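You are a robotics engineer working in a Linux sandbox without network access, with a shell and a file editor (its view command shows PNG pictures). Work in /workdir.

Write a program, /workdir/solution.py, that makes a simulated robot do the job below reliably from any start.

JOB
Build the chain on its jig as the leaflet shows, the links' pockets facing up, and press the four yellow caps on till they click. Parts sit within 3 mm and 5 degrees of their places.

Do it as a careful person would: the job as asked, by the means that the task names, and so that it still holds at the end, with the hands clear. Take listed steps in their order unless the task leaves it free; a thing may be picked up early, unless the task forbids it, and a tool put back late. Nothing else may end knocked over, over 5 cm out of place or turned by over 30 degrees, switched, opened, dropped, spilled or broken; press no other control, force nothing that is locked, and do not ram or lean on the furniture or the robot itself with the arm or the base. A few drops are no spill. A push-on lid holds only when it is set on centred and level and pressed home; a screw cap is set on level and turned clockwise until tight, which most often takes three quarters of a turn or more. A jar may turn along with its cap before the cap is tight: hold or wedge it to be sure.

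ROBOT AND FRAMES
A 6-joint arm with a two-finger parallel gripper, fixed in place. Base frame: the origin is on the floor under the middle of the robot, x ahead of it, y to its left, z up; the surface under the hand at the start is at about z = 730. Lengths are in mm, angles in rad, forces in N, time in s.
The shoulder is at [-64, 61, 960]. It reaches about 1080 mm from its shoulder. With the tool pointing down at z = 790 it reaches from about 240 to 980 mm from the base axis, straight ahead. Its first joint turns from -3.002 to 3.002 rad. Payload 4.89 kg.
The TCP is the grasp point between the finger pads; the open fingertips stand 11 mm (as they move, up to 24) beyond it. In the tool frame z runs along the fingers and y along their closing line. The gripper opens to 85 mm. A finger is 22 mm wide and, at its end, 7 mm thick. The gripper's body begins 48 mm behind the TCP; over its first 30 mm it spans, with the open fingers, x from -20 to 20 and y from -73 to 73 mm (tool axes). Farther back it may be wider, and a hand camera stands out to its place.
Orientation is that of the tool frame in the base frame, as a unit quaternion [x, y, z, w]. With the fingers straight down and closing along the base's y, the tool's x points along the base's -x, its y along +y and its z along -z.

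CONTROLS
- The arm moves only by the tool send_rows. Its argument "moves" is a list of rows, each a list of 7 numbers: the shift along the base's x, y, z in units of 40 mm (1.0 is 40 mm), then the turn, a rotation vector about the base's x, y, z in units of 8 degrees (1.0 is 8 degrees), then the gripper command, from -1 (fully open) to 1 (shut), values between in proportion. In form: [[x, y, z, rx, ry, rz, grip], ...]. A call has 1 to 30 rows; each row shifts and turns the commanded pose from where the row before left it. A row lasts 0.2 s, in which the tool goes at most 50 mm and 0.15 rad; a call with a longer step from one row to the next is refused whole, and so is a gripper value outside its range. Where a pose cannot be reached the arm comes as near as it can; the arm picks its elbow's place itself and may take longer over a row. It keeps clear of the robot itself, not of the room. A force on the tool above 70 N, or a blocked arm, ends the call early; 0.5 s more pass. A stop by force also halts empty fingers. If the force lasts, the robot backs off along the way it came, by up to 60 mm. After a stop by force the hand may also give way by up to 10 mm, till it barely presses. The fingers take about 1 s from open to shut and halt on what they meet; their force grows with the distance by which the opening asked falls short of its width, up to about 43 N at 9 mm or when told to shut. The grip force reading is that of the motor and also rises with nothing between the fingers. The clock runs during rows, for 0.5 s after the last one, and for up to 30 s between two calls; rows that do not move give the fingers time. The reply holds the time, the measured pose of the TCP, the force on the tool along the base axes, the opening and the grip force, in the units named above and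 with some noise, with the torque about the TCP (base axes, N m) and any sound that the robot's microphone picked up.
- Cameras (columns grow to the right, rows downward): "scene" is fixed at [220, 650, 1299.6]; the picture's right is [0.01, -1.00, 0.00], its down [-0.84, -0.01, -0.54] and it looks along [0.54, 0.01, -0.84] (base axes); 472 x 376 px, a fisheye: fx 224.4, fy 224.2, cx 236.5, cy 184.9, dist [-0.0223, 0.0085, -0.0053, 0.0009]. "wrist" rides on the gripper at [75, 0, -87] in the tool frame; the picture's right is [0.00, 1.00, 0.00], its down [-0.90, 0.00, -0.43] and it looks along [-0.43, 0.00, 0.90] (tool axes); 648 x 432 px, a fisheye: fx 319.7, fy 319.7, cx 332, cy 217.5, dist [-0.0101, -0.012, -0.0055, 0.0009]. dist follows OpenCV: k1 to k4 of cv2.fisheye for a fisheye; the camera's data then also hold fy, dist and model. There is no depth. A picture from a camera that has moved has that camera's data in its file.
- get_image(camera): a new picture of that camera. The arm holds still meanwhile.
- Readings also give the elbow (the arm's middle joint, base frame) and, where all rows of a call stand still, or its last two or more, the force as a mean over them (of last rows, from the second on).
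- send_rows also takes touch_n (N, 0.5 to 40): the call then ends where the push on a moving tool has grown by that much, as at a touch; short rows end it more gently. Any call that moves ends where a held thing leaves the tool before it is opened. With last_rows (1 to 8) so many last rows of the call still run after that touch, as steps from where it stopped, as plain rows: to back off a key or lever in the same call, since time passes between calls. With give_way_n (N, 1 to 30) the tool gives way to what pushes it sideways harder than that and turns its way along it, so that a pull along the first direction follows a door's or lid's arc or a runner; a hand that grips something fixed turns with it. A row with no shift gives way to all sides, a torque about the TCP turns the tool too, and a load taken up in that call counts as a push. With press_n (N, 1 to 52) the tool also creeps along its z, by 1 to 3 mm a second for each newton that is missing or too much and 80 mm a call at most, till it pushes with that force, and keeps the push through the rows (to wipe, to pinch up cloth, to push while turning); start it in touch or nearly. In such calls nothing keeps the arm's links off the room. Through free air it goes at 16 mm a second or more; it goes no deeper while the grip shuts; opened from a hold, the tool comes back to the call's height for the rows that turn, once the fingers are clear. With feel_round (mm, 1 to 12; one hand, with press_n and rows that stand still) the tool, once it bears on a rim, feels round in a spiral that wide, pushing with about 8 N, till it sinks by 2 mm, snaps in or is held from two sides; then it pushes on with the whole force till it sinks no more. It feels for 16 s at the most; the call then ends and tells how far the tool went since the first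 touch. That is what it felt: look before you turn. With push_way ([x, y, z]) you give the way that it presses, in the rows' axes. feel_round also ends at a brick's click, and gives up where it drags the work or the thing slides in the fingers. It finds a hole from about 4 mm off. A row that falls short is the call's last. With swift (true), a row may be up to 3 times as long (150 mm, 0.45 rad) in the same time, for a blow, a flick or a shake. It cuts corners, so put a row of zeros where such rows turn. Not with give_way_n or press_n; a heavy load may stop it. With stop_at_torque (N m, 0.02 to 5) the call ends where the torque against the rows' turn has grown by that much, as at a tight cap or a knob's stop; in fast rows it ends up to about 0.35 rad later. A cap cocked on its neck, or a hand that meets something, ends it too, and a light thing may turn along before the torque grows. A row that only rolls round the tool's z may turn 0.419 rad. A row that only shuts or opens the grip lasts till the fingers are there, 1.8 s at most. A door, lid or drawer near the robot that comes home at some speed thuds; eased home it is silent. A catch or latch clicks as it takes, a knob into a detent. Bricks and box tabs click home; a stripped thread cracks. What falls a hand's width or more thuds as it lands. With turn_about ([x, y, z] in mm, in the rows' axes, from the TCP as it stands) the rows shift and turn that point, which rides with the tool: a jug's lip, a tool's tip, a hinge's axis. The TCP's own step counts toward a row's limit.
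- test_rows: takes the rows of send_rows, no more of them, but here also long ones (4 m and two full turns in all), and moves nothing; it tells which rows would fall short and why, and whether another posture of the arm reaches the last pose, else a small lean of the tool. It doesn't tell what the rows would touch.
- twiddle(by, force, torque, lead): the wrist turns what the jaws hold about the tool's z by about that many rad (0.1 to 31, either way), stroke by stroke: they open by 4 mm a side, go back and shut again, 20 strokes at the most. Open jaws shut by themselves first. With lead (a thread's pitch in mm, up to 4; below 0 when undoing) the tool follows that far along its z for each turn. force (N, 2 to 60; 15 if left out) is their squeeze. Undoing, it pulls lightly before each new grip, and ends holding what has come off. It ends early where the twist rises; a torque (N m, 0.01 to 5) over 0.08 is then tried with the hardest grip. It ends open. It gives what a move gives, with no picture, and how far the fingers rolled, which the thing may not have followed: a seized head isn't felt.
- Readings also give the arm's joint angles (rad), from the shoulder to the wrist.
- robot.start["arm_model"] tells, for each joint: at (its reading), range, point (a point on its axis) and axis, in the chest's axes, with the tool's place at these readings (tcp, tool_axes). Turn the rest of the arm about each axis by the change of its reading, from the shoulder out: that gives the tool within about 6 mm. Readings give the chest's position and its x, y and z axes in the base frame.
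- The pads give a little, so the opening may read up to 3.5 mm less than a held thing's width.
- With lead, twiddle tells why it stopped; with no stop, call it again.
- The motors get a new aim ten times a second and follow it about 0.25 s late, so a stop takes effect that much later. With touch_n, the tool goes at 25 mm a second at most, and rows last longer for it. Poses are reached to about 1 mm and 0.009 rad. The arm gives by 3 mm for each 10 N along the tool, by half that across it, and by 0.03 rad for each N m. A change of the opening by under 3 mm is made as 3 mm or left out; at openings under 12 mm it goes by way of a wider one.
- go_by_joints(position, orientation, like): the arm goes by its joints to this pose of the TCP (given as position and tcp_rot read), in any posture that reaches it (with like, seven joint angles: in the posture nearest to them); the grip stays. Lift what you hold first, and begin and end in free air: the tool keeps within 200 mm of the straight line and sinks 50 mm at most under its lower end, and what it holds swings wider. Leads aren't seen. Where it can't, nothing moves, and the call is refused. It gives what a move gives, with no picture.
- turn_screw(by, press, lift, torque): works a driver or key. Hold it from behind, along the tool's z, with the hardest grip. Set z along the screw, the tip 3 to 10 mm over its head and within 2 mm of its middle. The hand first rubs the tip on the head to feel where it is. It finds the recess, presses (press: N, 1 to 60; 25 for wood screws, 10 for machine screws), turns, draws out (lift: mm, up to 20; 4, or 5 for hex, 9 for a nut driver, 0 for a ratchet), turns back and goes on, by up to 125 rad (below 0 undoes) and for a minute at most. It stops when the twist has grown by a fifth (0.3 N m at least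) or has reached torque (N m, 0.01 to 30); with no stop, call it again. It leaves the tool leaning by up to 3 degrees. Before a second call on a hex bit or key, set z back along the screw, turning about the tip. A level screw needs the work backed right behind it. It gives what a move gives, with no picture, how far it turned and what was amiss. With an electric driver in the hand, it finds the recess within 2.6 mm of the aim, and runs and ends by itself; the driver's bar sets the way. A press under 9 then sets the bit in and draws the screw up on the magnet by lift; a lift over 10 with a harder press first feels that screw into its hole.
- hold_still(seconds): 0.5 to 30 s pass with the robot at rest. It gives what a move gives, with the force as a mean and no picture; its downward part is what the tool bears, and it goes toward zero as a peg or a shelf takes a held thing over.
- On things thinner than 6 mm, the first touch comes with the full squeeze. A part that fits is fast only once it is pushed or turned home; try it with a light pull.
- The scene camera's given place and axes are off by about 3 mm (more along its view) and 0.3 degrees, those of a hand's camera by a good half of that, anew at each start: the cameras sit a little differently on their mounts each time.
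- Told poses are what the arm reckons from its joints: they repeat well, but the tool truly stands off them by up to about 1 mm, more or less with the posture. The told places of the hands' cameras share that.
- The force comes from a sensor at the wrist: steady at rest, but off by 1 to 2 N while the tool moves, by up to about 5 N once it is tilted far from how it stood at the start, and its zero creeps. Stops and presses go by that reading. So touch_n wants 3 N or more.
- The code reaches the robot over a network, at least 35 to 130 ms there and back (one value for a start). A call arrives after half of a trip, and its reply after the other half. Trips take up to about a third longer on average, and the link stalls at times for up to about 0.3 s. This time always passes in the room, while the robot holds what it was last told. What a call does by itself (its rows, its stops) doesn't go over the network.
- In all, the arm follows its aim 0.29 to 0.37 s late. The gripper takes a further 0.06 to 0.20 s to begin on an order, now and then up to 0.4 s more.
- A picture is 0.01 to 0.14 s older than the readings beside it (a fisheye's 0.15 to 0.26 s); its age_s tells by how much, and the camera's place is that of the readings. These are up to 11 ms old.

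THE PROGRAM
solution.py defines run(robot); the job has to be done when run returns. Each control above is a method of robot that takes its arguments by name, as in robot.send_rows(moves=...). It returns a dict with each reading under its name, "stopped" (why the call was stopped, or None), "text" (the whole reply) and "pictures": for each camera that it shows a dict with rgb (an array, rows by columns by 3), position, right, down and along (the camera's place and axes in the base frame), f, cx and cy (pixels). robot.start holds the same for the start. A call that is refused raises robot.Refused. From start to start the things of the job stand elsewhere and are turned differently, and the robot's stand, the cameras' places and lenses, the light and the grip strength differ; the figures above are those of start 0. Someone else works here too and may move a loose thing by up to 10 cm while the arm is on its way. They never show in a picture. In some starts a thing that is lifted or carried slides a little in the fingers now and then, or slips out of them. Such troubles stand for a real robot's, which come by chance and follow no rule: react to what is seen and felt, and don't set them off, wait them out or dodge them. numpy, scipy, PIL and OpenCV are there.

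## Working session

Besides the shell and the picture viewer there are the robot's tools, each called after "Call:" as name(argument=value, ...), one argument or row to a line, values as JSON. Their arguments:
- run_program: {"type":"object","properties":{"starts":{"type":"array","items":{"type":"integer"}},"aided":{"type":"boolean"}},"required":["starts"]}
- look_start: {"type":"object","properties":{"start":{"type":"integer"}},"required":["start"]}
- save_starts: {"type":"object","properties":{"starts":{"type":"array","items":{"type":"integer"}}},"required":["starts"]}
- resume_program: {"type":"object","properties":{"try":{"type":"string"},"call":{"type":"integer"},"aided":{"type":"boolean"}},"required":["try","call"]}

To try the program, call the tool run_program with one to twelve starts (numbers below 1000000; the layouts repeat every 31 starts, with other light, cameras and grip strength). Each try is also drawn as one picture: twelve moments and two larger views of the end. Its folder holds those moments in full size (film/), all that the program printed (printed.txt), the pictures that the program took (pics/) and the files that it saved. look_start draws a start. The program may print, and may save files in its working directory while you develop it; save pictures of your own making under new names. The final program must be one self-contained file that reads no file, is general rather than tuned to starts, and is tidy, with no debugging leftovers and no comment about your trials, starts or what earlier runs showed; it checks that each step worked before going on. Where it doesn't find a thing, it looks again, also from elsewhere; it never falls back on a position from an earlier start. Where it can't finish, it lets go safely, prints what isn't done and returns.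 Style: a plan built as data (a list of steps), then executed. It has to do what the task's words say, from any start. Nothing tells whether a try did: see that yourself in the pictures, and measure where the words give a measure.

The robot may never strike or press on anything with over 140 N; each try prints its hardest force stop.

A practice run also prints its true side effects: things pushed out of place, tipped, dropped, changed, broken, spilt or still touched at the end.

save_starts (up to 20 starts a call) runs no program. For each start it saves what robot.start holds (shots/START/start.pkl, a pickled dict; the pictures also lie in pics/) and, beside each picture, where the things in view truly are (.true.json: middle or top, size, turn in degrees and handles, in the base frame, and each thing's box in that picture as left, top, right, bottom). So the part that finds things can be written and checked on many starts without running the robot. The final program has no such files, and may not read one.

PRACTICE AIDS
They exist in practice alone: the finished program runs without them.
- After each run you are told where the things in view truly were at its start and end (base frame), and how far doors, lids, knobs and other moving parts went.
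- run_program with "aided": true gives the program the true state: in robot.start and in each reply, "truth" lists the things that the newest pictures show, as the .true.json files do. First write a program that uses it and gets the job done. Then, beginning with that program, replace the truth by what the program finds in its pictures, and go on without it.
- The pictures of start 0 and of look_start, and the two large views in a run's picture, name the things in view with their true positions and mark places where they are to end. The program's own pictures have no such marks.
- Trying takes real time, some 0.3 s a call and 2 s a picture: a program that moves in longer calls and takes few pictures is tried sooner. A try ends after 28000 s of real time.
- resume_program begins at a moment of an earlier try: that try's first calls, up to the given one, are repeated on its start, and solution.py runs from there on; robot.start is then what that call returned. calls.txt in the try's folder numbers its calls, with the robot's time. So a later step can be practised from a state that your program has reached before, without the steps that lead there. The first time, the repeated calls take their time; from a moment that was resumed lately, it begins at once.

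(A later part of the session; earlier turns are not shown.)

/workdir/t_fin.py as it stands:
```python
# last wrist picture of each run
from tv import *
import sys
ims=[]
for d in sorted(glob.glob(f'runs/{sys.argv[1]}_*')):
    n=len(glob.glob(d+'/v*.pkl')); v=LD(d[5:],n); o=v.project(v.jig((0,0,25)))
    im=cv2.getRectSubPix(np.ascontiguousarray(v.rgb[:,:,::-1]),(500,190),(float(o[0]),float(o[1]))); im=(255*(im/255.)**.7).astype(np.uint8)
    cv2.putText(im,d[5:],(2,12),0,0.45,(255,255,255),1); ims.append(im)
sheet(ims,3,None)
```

Call:
run_program(
  starts=[79,80,81,82,83,85,86,88,91,92,93,94],
)

```text
start 79: the program ran to its end; ended at 695 s after 383 calls; force stops 0; side effects: none; picture: runs/020_start79/film.png
truly, at the start (base frame, mm): chain pin middle [233.0, 699.0, 775.0], turned -45.0 degrees; chain pin middle [194.0, 738.0, 775.0], turned -45.0 degrees; chain pin middle [515.0, 416.0, 775.0], turned -45.0 degrees; chain pin middle [554.0, 378.0, 775.0], turned -45.0 degrees; blue link middle [264.0, 830.0, 750.0], turned -45.0 degrees; blue link middle [715.0, 523.0, 750.0], turned -150.0 degrees; blue link middle [288.0, 762.0, 750.0], turned 128.0 degrees; blue link middle [515.0, 752.0, 750.0], turned 21.0 degrees; red link middle [224.0, 923.0, 750.0], turned 97.0 degrees; bronze roller middle [143.0, 863.0, 750.0], turned 23.0 degrees; bronze roller middle [432.0, 428.0, 744.0], turned 80.0 degrees; pin cap middle [528.0, 631.0, 749.0], turned -26.0 degrees; pin cap middle [478.0, 590.0, 749.0], turned -159.0 degrees
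truly, at the end (base frame, mm): blue link middle [344.0, 624.0, 806.0], turned 45.0 degrees; blue link middle [441.0, 528.0, 806.0], turned 45.0 degrees; blue link middle [344.0, 624.0, 774.0], turned -135.0 degrees; blue link middle [440.0, 528.0, 774.0], turned 45.0 degrees; red link middle [392.0, 576.0, 790.0], turned -135.0 degrees; bronze roller middle [465.0, 503.0, 790.0], turned 84.0 degrees; bronze roller middle [320.0, 648.0, 790.0], turned 179.0 degrees; pin cap middle [416.0, 552.0, 821.0], turned -110.0 degrees; pin cap middle [465.0, 504.0, 821.0], turned 130.0 degrees; pin cap middle [368.0, 600.0, 821.0], turned 66.0 degrees; pin cap middle [320.0, 648.0, 821.0], turned -67.0 degrees; chain jig middle [392.0, 576.0, 754.0], turned -45.0 degrees; chain kit board middle [459.0, 643.0, 740.0], turned -45.0 degrees; leaflet middle [645.0, 843.0, 863.0], turned -45.0 degrees

start 80: the program ran to its end; ended at 690 s after 403 calls; force stops 0; side effects: none; picture: runs/020_start80/film.png
truly, at the start (base frame, mm): chain pin middle [303.0, 558.0, 775.0], turned -45.0 degrees; chain pin middle [264.0, 597.0, 775.0], turned -45.0 degrees; chain pin middle [586.0, 275.0, 775.0], turned -45.0 degrees; chain pin middle [625.0, 236.0, 775.0], turned -45.0 degrees; blue link middle [247.0, 735.0, 750.0], turned 70.0 degrees; blue link middle [788.0, 367.0, 750.0], turned 44.0 degrees; blue link middle [361.0, 600.0, 750.0], turned 139.0 degrees; blue link middle [634.0, 544.0, 750.0], turned -178.0 degrees; red link middle [292.0, 794.0, 750.0], turned -131.0 degrees; bronze roller middle [303.0, 442.0, 738.0], turned 125.0 degrees; bronze roller middle [736.0, 192.0, 750.0], turned -92.0 degrees; pin cap middle [824.0, 262.0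, 749.0], turned -153.0 degrees; pin cap middle [813.0, 198.0, 737.0], turned -57.0 degrees; pin cap middle [473.0, 688.0, 749.0], turned 89.0 degrees; chain jig middle [462.0, 434.0, 754.0], turned -45.0 degrees; chain kit board middle [530.0, 501.0, 740.0], turned -45.0 degrees
truly, at the end (base frame, mm): blue link middle [511.0, 387.0, 806.0], turned 45.0 degrees; blue link middle [415.0, 483.0, 806.0], turned 45.0 degrees; blue link middle [415.0, 483.0, 774.0], turned 45.0 degrees; blue link middle [511.0, 387.0, 774.0], turned 45.0 degrees; red link middle [463.0, 435.0, 790.0], turned 45.0 degrees; bronze roller middle [391.0, 507.0, 790.0], turned 34.0 degrees; bronze roller middle [535.0, 363.0, 790.0], turned -137.0 degrees; pin cap middle [487.0, 411.0, 821.0], turned 151.0 degrees; pin cap middle [535.0, 363.0, 821.0], turned -61.0 degrees; pin cap middle [439.0, 459.0, 821.0], turned -1.0 degrees; pin cap middle [391.0, 507.0, 821.0], turned -30.0 degrees; chain jig middle [463.0, 434.0, 754.0], turned -45.0 degrees; chain kit board middle [530.0, 501.0, 740.0], turned -45.0 degrees; leaflet middle [717.0, 689.0, 863.0], turned -45.0 degrees

start 81: the program ran to its end; ended at 691 s after 375 calls; force stops 0; side effects: none; picture: runs/020_start81/film.png
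truly, at the start (base frame, mm): chain pin middle [586.0, 346.0, 775.0], turned -45.0 degrees; chain pin middle [625.0, 307.0, 775.0], turned -45.0 degrees; blue link middle [324.0, 749.0, 750.0], turned -22.0 degrees; blue link middle [851.0, 407.0, 750.0], turned -58.0 degrees; blue link middle [427.0, 673.0, 750.0], turned 180.0 degrees; blue link middle [583.0, 585.0, 750.0], turned -14.0 degrees; red link middle [288.0, 850.0, 750.0], turned 81.0 degrees; bronze roller middle [237.0, 579.0, 738.0], turned 154.0 degrees; bronze roller middle [674.0, 312.0, 750.0], turned 47.0 degrees; pin cap middle [796.0, 283.0, 749.0], turned -46.0 degrees; pin cap middle [737.0, 309.0, 749.0], turned 121.0 degrees; pin cap middle [703.0, 522.0, 749.0], turned 89.0 degrees; pin cap middle [650.0, 513.0, 749.0], turned 76.0 degrees
truly, at the end (base frame, mm): blue link middle [415.0, 554.0, 806.0], turned -135.0 degrees; blue link middle [511.0, 457.0, 806.0], turned -135.0 degrees; blue link middle [511.0, 457.0, 774.0], turned 45.0 degrees; blue link middle [414.0, 554.0, 774.0], turned -135.0 degrees; red link middle [463.0, 506.0, 790.0], turned 45.0 degrees; bronze roller middle [390.0, 578.0, 790.0], turned 49.0 degrees; bronze roller middle [535.0, 433.0, 790.0], turned -13.0 degrees; pin cap middle [535.0, 433.0, 821.0], turned -108.0 degrees; pin cap middle [486.0, 481.0, 821.0], turned 62.0 degrees; pin cap middle [438.0, 530.0, 821.0], turned 16.0 degrees; pin cap middle [390.0, 578.0, 821.0], turned 1.0 degrees; chain jig middle [462.0, 505.0, 754.0], turned -45.0 degrees; chain kit board middle [530.0, 572.0, 740.0], turned -45.0 degrees; leaflet middle [698.0, 781.0, 863.0], turned -45.0 degrees

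start 82: the program ran to its end; ended at 706 s after 374 calls; force stops 0; side effects: none; picture: runs/020_start82/film.png
truly, at the start (base frame, mm): chain pin middle [233.0, 699.0, 775.0], turned -45.0 degrees; chain pin middle [194.0, 738.0, 775.0], turned -45.0 degrees; chain pin middle [515.0, 417.0, 775.0], turned -45.0 degrees; chain pin middle [554.0, 378.0, 775.0], turned -45.0 degrees; blue link middle [264.0, 830.0, 750.0], turned -45.0 degrees; blue link middle [660.0, 410.0, 750.0], turned 56.0 degrees; blue link middle [286.0, 752.0, 750.0], turned 150.0 degrees; blue link middle [621.0, 639.0, 750.0], turned 14.0 degrees; red link middle [169.0, 896.0, 750.0], turned -44.0 degrees; bronze roller middle [82.0, 727.0, 738.0], turned 152.0 degrees; bronze roller middle [427.0, 369.0, 738.0], turned 30.0 degrees; pin cap middle [697.0, 543.0, 749.0], turned -122.0 degrees; pin cap middle [768.0, 458.0, 749.0], turned -67.0 degrees; pin cap middle [486.0, 697.0, 749.0], turned -65.0 degrees; pin cap middle [497.0, 579.0, 749.0], turned 50.0 degrees; chain jig middle [392.0, 576.0, 754.0], turned -45.0 degrees
truly, at the end (base frame, mm): blue link middle [344.0, 624.0, 806.0], turned 45.0 degrees; blue link middle [440.0, 528.0, 806.0], turned -134.0 degrees; blue link middle [344.0, 624.0, 774.0], turned -135.0 degrees; blue link middle [440.0, 528.0, 774.0], turned 45.0 degrees; red link middle [392.0, 576.0, 790.0], turned 45.0 degrees; bronze roller middle [465.0, 504.0, 790.0], turned -148.0 degrees; bronze roller middle [320.0, 648.0, 790.0], turned 134.0 degrees; pin cap middle [416.0, 552.0, 821.0], turned -22.0 degrees; pin cap middle [465.0, 504.0, 821.0], turned 34.0 degrees; pin cap middle [368.0, 600.0, 821.0], turned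 24.0 degrees; pin cap middle [320.0, 648.0, 821.0], turned 143.0 degrees; chain jig middle [392.0, 576.0, 754.0], turned -45.0 degrees; chain kit board middle [459.0, 643.0, 740.0], turned -45.0 degrees; leaflet middle [653.0, 831.0, 863.0], turned -46.0 degrees

start 83: the program ran to its end; ended at 712 s after 382 calls; force stops 0; side effects: none; picture: runs/020_start83/film.png
truly, at the start (base frame, mm): chain pin middle [303.0, 558.0, 775.0], turned -45.0 degrees; chain pin middle [264.0, 597.0, 775.0], turned -45.0 degrees; chain pin middle [586.0, 275.0, 775.0], turned -45.0 degrees; chain pin middle [625.0, 236.0, 775.0], turned -45.0 degrees; blue link middle [394.0, 711.0, 750.0], turned -47.0 degrees; blue link middle [880.0, 270.0, 747.0], turned -18.0 degrees; blue link middle [565.0, 504.0, 750.0], turned 94.0 degrees; blue link middle [655.0, 319.0, 750.0], turned -27.0 degrees; red link middle [243.0, 760.0, 750.0], turned -124.0 degrees; bronze roller middle [305.0, 479.0, 738.0], turned -28.0 degrees; bronze roller middle [629.0, 145.0, 738.0], turned -155.0 degrees; pin cap middle [818.0, 301.0, 749.0], turned -145.0 degrees; pin cap middle [723.0, 247.0, 749.0], turned -94.0 degrees; pin cap middle [619.0, 371.0, 749.0], turned -167.0 degrees; pin cap middle [646.0, 540.0, 749.0], turned 104.0 degrees
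truly, at the end (base frame, mm): blue link middle [415.0, 483.0, 806.0], turned -135.0 degrees; blue link middle [511.0, 386.0, 806.0], turned -135.0 degrees; blue link middle [415.0, 483.0, 774.0], turned 45.0 degrees; blue link middle [511.0, 387.0, 774.0], turned -135.0 degrees; red link middle [463.0, 434.0, 790.0], turned 45.0 degrees; bronze roller middle [391.0, 506.0, 790.0], turned -120.0 degrees; bronze roller middle [535.0, 363.0, 790.0], turned 121.0 degrees; pin cap middle [535.0, 362.0, 821.0], turned 155.0 degrees; pin cap middle [487.0, 411.0, 821.0], turned -155.0 degrees; pin cap middle [391.0, 507.0, 821.0], turned 116.0 degrees; pin cap middle [439.0, 459.0, 821.0], turned 27.0 degrees; chain jig middle [463.0, 434.0, 754.0], turned -45.0 degrees; chain kit board middle [530.0, 501.0, 740.0], turned -45.0 degrees; leaflet middle [717.0, 689.0, 863.0], turned -45.0 degrees
pin 1 into its socket: the pin slipped out of the fingers

start 85: the program ran to its end; ended at 650 s after 363 calls; force stops 0; side effects: none; picture: runs/020_start85/film.png
truly, at the start (base frame, mm): chain pin middle [303.0, 558.0, 775.0], turned -45.0 degrees; chain pin middle [264.0, 597.0, 775.0], turned -45.0 degrees; chain pin middle [586.0, 275.0, 775.0], turned -45.0 degrees; chain pin middle [625.0, 236.0, 775.0], turned -45.0 degrees; blue link middle [335.0, 689.0, 750.0], turned -45.0 degrees; blue link middle [793.0, 385.0, 750.0], turned -99.0 degrees; blue link middle [429.0, 716.0, 750.0], turned -141.0 degrees; blue link middle [678.0, 496.0, 750.0], turned 171.0 degrees; red link middle [288.0, 795.0, 750.0], turned -73.0 degrees; bronze roller middle [320.0, 455.0, 738.0], turned 178.0 degrees; bronze roller middle [663.0, 297.0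, 750.0], turned -127.0 degrees; pin cap middle [822.0, 265.0, 749.0], turned -175.0 degrees; pin cap middle [542.0, 467.0, 749.0], turned 0.0 degrees; pin cap middle [480.0, 660.0, 749.0], turned -66.0 degrees; chain jig middle [462.0, 434.0, 754.0], turned -45.0 degrees; chain kit board middle [530.0, 501.0, 740.0], turned -45.0 degrees
truly, at the end (base frame, mm): blue link middle [415.0, 482.0, 806.0], turned -135.0 degrees; blue link middle [511.0, 386.0, 806.0], turned -135.0 degrees; blue link middle [511.0, 386.0, 774.0], turned 45.0 degrees; blue link middle [415.0, 482.0, 774.0], turned 45.0 degrees; red link middle [463.0, 434.0, 790.0], turned -135.0 degrees; bronze roller middle [535.0, 362.0, 790.0], turned 153.0 degrees; pin cap middle [535.0, 362.0, 821.0], turned -118.0 degrees; pin cap middle [487.0, 410.0, 821.0], turned 119.0 degrees; pin cap middle [391.0, 507.0, 821.0], turned -74.0 degrees; pin cap middle [439.0, 458.0, 821.0], turned -156.0 degrees; chain jig middle [462.0, 434.0, 754.0], turned -45.0 degrees; chain kit board middle [530.0, 502.0, 740.0], turned -45.0 degrees; leaflet middle [719.0, 688.0, 863.0], turned -45.0 degrees

start 86: the program ran to its end; ended at 776 s after 423 calls; force stops 0; side effects: none; picture: runs/020_start86/film.png
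truly, at the start (base frame, mm): chain pin middle [268.0, 664.0, 775.0], turned -45.0 degrees; chain pin middle [229.0, 703.0, 775.0], turned -45.0 degrees; chain pin middle [551.0, 381.0, 775.0], turned -45.0 degrees; chain pin middle [590.0, 342.0, 775.0], turned -45.0 degrees; blue link middle [300.0, 795.0, 750.0], turned -45.0 degrees; blue link middle [827.0, 417.0, 750.0], turned -105.0 degrees; blue link middle [455.0, 801.0, 750.0], turned -143.0 degrees; blue link middle [665.0, 556.0, 750.0], turned -66.0 degrees; red link middle [307.0, 881.0, 750.0], turned -59.0 degrees; bronze roller middle [282.0, 705.0, 750.0], turned -141.0 degrees; bronze roller middle [400.0, 451.0, 738.0], turned -104.0 degrees; pin cap middle [662.0, 451.0, 749.0], turned 20.0 degrees; pin cap middle [789.0, 286.0, 737.0], turned 142.0 degrees; pin cap middle [554.0, 712.0, 749.0], turned 158.0 degrees; pin cap middle [535.0, 629.0, 749.0], turned -44.0 degrees; chain jig middle [427.0, 540.0, 754.0], turned -45.0 degrees
truly, at the end (base frame, mm): blue link middle [380.0, 589.0, 806.0], turned -135.0 degrees; blue link middle [476.0, 493.0, 806.0], turned -135.0 degrees; blue link middle [475.0, 493.0, 774.0], turned 45.0 degrees; blue link middle [380.0, 589.0, 774.0], turned -135.0 degrees; red link middle [428.0, 541.0, 790.0], turned -135.0 degrees; bronze roller middle [500.0, 469.0, 790.0], turned 157.0 degrees; bronze roller middle [355.0, 613.0, 790.0], turned 166.0 degrees; pin cap middle [452.0, 517.0, 821.0], turned -58.0 degrees; pin cap middle [499.0, 469.0, 821.0], turned -91.0 degrees; pin cap middle [404.0, 565.0, 821.0], turned 67.0 degrees; pin cap middle [355.0, 613.0, 821.0], turned -134.0 degrees; chain jig middle [427.0, 540.0, 754.0], turned -45.0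 degrees; chain kit board middle [494.0, 608.0, 740.0], turned -45.0 degrees; leaflet middle [681.0, 795.0, 863.0], turned -45.0 degrees
roller onto pin 4: the fingers missed the roller

start 88: the program ran to its end; ended at 860 s after 437 calls; force stops 0; side effects: none; picture: runs/020_start88/film.png
truly, at the start (base frame, mm): chain pin middle [339.0, 664.0, 775.0], turned -45.0 degrees; chain pin middle [300.0, 703.0, 775.0], turned -45.0 degrees; chain pin middle [621.0, 381.0, 775.0], turned -45.0 degrees; chain pin middle [660.0, 342.0, 775.0], turned -45.0 degrees; blue link middle [264.0, 871.0, 750.0], turned 134.0 degrees; blue link middle [820.0, 444.0, 750.0], turned 51.0 degrees; blue link middle [502.0, 727.0, 750.0], turned -19.0 degrees; blue link middle [694.0, 629.0, 750.0], turned 36.0 degrees; red link middle [420.0, 826.0, 750.0], turned 118.0 degrees; bronze roller middle [202.0, 685.0, 738.0], turned -152.0 degrees; bronze roller middle [555.0, 377.0, 744.0], turned -158.0 degrees
truly, at the end (base frame, mm): blue link middle [546.0, 493.0, 806.0], turned 45.0 degrees; blue link middle [450.0, 589.0, 806.0], turned 45.0 degrees; blue link middle [450.0, 589.0, 774.0], turned -135.0 degrees; blue link middle [546.0, 493.0, 774.0], turned 45.0 degrees; red link middle [498.0, 541.0, 790.0], turned 45.0 degrees; bronze roller middle [570.0, 469.0, 790.0], turned 103.0 degrees; bronze roller middle [426.0, 613.0, 790.0], turned 132.0 degrees; pin cap middle [522.0, 517.0, 821.0], turned -136.0 degrees; pin cap middle [570.0, 469.0, 821.0], turned 143.0 degrees; pin cap middle [426.0, 613.0, 821.0], turned 42.0 degrees; pin cap middle [474.0, 565.0, 821.0], turned -99.0 degrees; chain jig middle [498.0, 540.0, 754.0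], turned -45.0 degrees; chain kit board middle [565.0, 608.0, 740.0], turned -45.0 degrees; leaflet middle [766.0, 791.0, 863.0], turned -45.0 degrees
pin 3 into its socket: the pin slipped out of the fingers
red link onto pins 2 and 3: the red link slipped out of the fingers

start 91: the program ran to its end; ended at 812 s after 433 calls; force stops 0; side effects: none; picture: runs/020_start91/film.png
truly, at the start (base frame, mm): chain pin middle [233.0, 699.0, 775.0], turned -45.0 degrees; chain pin middle [194.0, 738.0, 775.0], turned -45.0 degrees; chain pin middle [515.0, 417.0, 775.0], turned -45.0 degrees; chain pin middle [554.0, 378.0, 775.0], turned -45.0 degrees; blue link middle [261.0, 796.0, 750.0], turned -62.0 degrees; blue link middle [730.0, 475.0, 750.0], turned -127.0 degrees; blue link middle [457.0, 782.0, 750.0], turned 15.0 degrees; blue link middle [578.0, 648.0, 750.0], turned 73.0 degrees; red link middle [201.0, 928.0, 750.0], turned 96.0 degrees; bronze roller middle [123.0, 888.0, 744.0], turned -164.0 degrees; bronze roller middle [560.0, 453.0, 750.0], turned -71.0 degrees; pin cap middle [649.0, 393.0, 749.0], turned 118.0 degrees; pin cap middle [700.0, 434.0, 749.0], turned 22.0 degrees; pin cap middle [513.0, 707.0, 749.0], turned -53.0 degrees; pin cap middle [612.0, 535.0, 749.0], turned 141.0 degrees; chain jig middle [392.0, 576.0, 754.0], turned -45.0 degrees
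truly, at the end (base frame, mm): blue link middle [344.0, 624.0, 806.0], turned 45.0 degrees; blue link middle [441.0, 528.0, 806.0], turned 45.0 degrees; blue link middle [440.0, 528.0, 774.0], turned 45.0 degrees; blue link middle [344.0, 624.0, 774.0], turned -135.0 degrees; red link middle [392.0, 576.0, 790.0], turned -135.0 degrees; bronze roller middle [464.0, 504.0, 790.0], turned -41.0 degrees; pin cap middle [416.0, 552.0, 821.0], turned -138.0 degrees; pin cap middle [464.0, 504.0, 821.0], turned 124.0 degrees; pin cap middle [320.0, 648.0, 821.0], turned 34.0 degrees; pin cap middle [368.0, 600.0, 821.0], turned -114.0 degrees; chain jig middle [392.0, 576.0, 754.0], turned -45.0 degrees; chain kit board middle [459.0, 643.0, 740.0], turned -45.0 degrees; leaflet middle [631.0, 848.0, 863.0], turned -45.0 degrees
lower blue link onto pins 3 and 4: the fingers missed the blue link

start 92: the program ran to its end; ended at 731 s after 395 calls; force stops 0; side effects: none; picture: runs/020_start92/film.png
truly, at the start (base frame, mm): chain pin middle [586.0, 346.0, 775.0], turned -45.0 degrees; chain pin middle [625.0, 307.0, 775.0], turned -45.0 degrees; blue link middle [414.0, 823.0, 750.0], turned -171.0 degrees; blue link middle [843.0, 400.0, 750.0], turned 127.0 degrees; blue link middle [519.0, 611.0, 750.0], turned 120.0 degrees; blue link middle [600.0, 496.0, 750.0], turned 44.0 degrees; red link middle [310.0, 853.0, 750.0], turned -61.0 degrees; bronze roller middle [211.0, 759.0, 750.0], turned -27.0 degrees; bronze roller middle [479.0, 322.0, 738.0], turned -101.0 degrees; pin cap middle [741.0, 447.0, 749.0], turned -82.0 degrees
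truly, at the end (base frame, mm): blue link middle [415.0, 554.0, 806.0], turned 45.0 degrees; blue link middle [511.0, 457.0, 806.0], turned 45.0 degrees; blue link middle [414.0, 554.0, 774.0], turned 45.0 degrees; blue link middle [511.0, 457.0, 774.0], turned 45.0 degrees; red link middle [463.0, 506.0, 790.0], turned -135.0 degrees; bronze roller middle [535.0, 433.0, 790.0], turned -148.0 degrees; pin cap middle [535.0, 433.0, 821.0], turned -39.0 degrees; pin cap middle [487.0, 481.0, 821.0], turned -157.0 degrees; pin cap middle [391.0, 578.0, 821.0], turned 74.0 degrees; pin cap middle [439.0, 530.0, 821.0], turned 90.0 degrees; chain jig middle [463.0, 505.0, 754.0], turned -45.0 degrees; chain kit board middle [530.0, 572.0, 740.0], turned -45.0 degrees; leaflet middle [726.0, 755.0, 863.0], turned -46.0 degrees

start 93: the program ran to its end; ended at 841 s after 465 calls; force stops 0; side effects: none; picture: runs/020_start93/film.png
truly, at the start (base frame, mm): chain pin middle [303.0, 629.0, 775.0], turned -45.0 degrees; chain pin middle [264.0, 668.0, 775.0], turned -45.0 degrees; chain pin middle [586.0, 346.0, 775.0], turned -45.0 degrees; chain pin middle [625.0, 307.0, 775.0], turned -45.0 degrees; blue link middle [279.0, 777.0, 750.0], turned -113.0 degrees; blue link middle [808.0, 436.0, 750.0], turned 39.0 degrees; blue link middle [447.0, 761.0, 750.0], turned -26.0 degrees; blue link middle [705.0, 469.0, 750.0], turned 150.0 degrees; red link middle [312.0, 899.0, 750.0], turned -35.0 degrees; bronze roller middle [380.0, 481.0, 744.0], turned 123.0 degrees; bronze roller middle [708.0, 200.0, 750.0], turned 10.0 degrees; pin cap middle [809.0, 290.0, 749.0], turned -119.0 degrees; pin cap middle [694.0, 383.0, 749.0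], turned -84.0 degrees; pin cap middle [593.0, 600.0, 749.0], turned 145.0 degrees; pin cap middle [674.0, 558.0, 749.0], turned -135.0 degrees
truly, at the end (base frame, mm): blue link middle [415.0, 553.0, 806.0], turned -135.0 degrees; blue link middle [511.0, 458.0, 806.0], turned 45.0 degrees; blue link middle [415.0, 554.0, 774.0], turned -135.0 degrees; blue link middle [511.0, 458.0, 774.0], turned 45.0 degrees; red link middle [463.0, 506.0, 790.0], turned -135.0 degrees; bronze roller middle [391.0, 578.0, 790.0], turned 30.0 degrees; bronze roller middle [535.0, 434.0, 790.0], turned -34.0 degrees; pin cap middle [535.0, 433.0, 821.0], turned -179.0 degrees; pin cap middle [487.0, 481.0, 821.0], turned -139.0 degrees; pin cap middle [391.0, 577.0, 821.0], turned 59.0 degrees; pin cap middle [439.0, 530.0, 821.0], turned 153.0 degrees; chain jig middle [462.0, 505.0, 754.0], turned -45.0 degrees; chain kit board middle [530.0, 572.0, 740.0], turned -45.0 degrees; leaflet middle [717.0, 759.0, 863.0], turned -45.0 degrees
lower blue link onto pins 1 and 2: the blue link slipped out of the fingers
lower blue link onto pins 3 and 4: the blue link slipped out of the fingers
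cap onto pin 3: the fingers missed the cap

start 94: the program ran to its end; ended at 861 s after 453 calls; force stops 0; side effects: none; picture: runs/020_start94/film.png
truly, at the start (base frame, mm): chain pin middle [303.0, 629.0, 775.0], turned -45.0 degrees; chain pin middle [264.0, 668.0, 775.0], turned -45.0 degrees; chain pin middle [586.0, 346.0, 775.0], turned -45.0 degrees; chain pin middle [625.0, 307.0, 775.0], turned -45.0 degrees; blue link middle [285.0, 828.0, 750.0], turned -134.0 degrees; blue link middle [754.0, 356.0, 750.0], turned 73.0 degrees; blue link middle [559.0, 684.0, 750.0], turned -90.0 degrees; blue link middle [730.0, 513.0, 750.0], turned 14.0 degrees; red link middle [392.0, 826.0, 750.0], turned -129.0 degrees; bronze roller middle [354.0, 438.0, 738.0], turned 100.0 degrees; bronze roller middle [454.0, 380.0, 738.0], turned 34.0 degrees; pin cap middle [837.0, 416.0, 749.0], turned 87.0 degrees; pin cap middle [860.0, 319.0, 739.0], turned 47.0 degrees; pin cap middle [455.0, 753.0, 749.0], turned 130.0 degrees; pin cap middle [347.0, 687.0, 749.0], turned 70.0 degrees; chain jig middle [462.0, 505.0, 754.0], turned -45.0 degrees
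truly, at the end (base frame, mm): blue link middle [511.0, 458.0, 806.0], turned 45.0 degrees; blue link middle [415.0, 554.0, 806.0], turned 45.0 degrees; blue link middle [414.0, 554.0, 774.0], turned -135.0 degrees; blue link middle [511.0, 458.0, 774.0], turned -135.0 degrees; red link middle [463.0, 506.0, 790.0], turned 45.0 degrees; bronze roller middle [535.0, 434.0, 790.0], turned 9.0 degrees; bronze roller middle [391.0, 578.0, 790.0], turned -40.0 degrees; pin cap middle [487.0, 482.0, 821.0], turned 26.0 degrees; pin cap middle [535.0, 433.0, 821.0], turned -68.0 degrees; pin cap middle [439.0, 530.0, 821.0], turned 24.0 degrees; pin cap middle [391.0, 578.0, 821.0], turned -30.0 degrees; chain jig middle [463.0, 505.0, 754.0], turned -45.0 degrees; chain kit board middle [530.0, 572.0, 740.0], turned -45.0 degrees; leaflet middle [719.0, 762.0, 863.0], turned -44.0 degrees
lower blue link onto pins 3 and 4: the blue link slipped out of the fingers
lower blue link onto pins 3 and 4: the fingers missed the blue link
```

```bash
cd /workdir; for s in 85 91 92; do grep "in_place" runs/020_start$s/log.txt | grep roller | tail -3; done; for d in runs/020_start*; do echo -n "$d snaps: "; grep -c "snap" $d/log.txt; done; python3 t_fin.py 020
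```

```text
  = in_place True roller-102 n1 off [-0.4 -0.2 -0.1] sup 0.77 tint 0.70
  = in_place True roller102 n1 off [-0.1 -0.6 -0.1] sup 0.81 tint 0.69
  = in_place True roller102 n1 off [-0.2 -0.8 -0.1] sup 0.76 tint 0.69
  = in_place True roller-102 n1 off [ 0.6  0.  -0.1] sup 0.83 tint 0.70
  = in_place True roller102 n1 off [-0.1  0.2 -0.1] sup 0.78 tint 0.72
  = in_place True roller102 n1 off [ 0.2  0.5 -0.1] sup 0.81 tint 0.72
  = in_place True roller-102 n1 off [-0.2  0.3 -0.1] sup 0.80 tint 0.70
  = in_place True roller102 n1 off [ 0.3 -0.4 -0.1] sup 0.72 tint 0.69
  = in_place True roller102 n1 off [ 0.4 -0.4 -0.1] sup 0.73 tint 0.69
runs/020_start79 snaps: 4
runs/020_start80 snaps: 4
runs/020_start81 snaps: 4
runs/020_start82 snaps: 4
runs/020_start83 snaps: 4
runs/020_start85 snaps: 4
runs/020_start86 snaps: 4
runs/020_start88 snaps: 4
runs/020_start91 snaps: 4
runs/020_start92 snaps: 4
runs/020_start93 snaps: 4
runs/020_start94 snaps: 4
```

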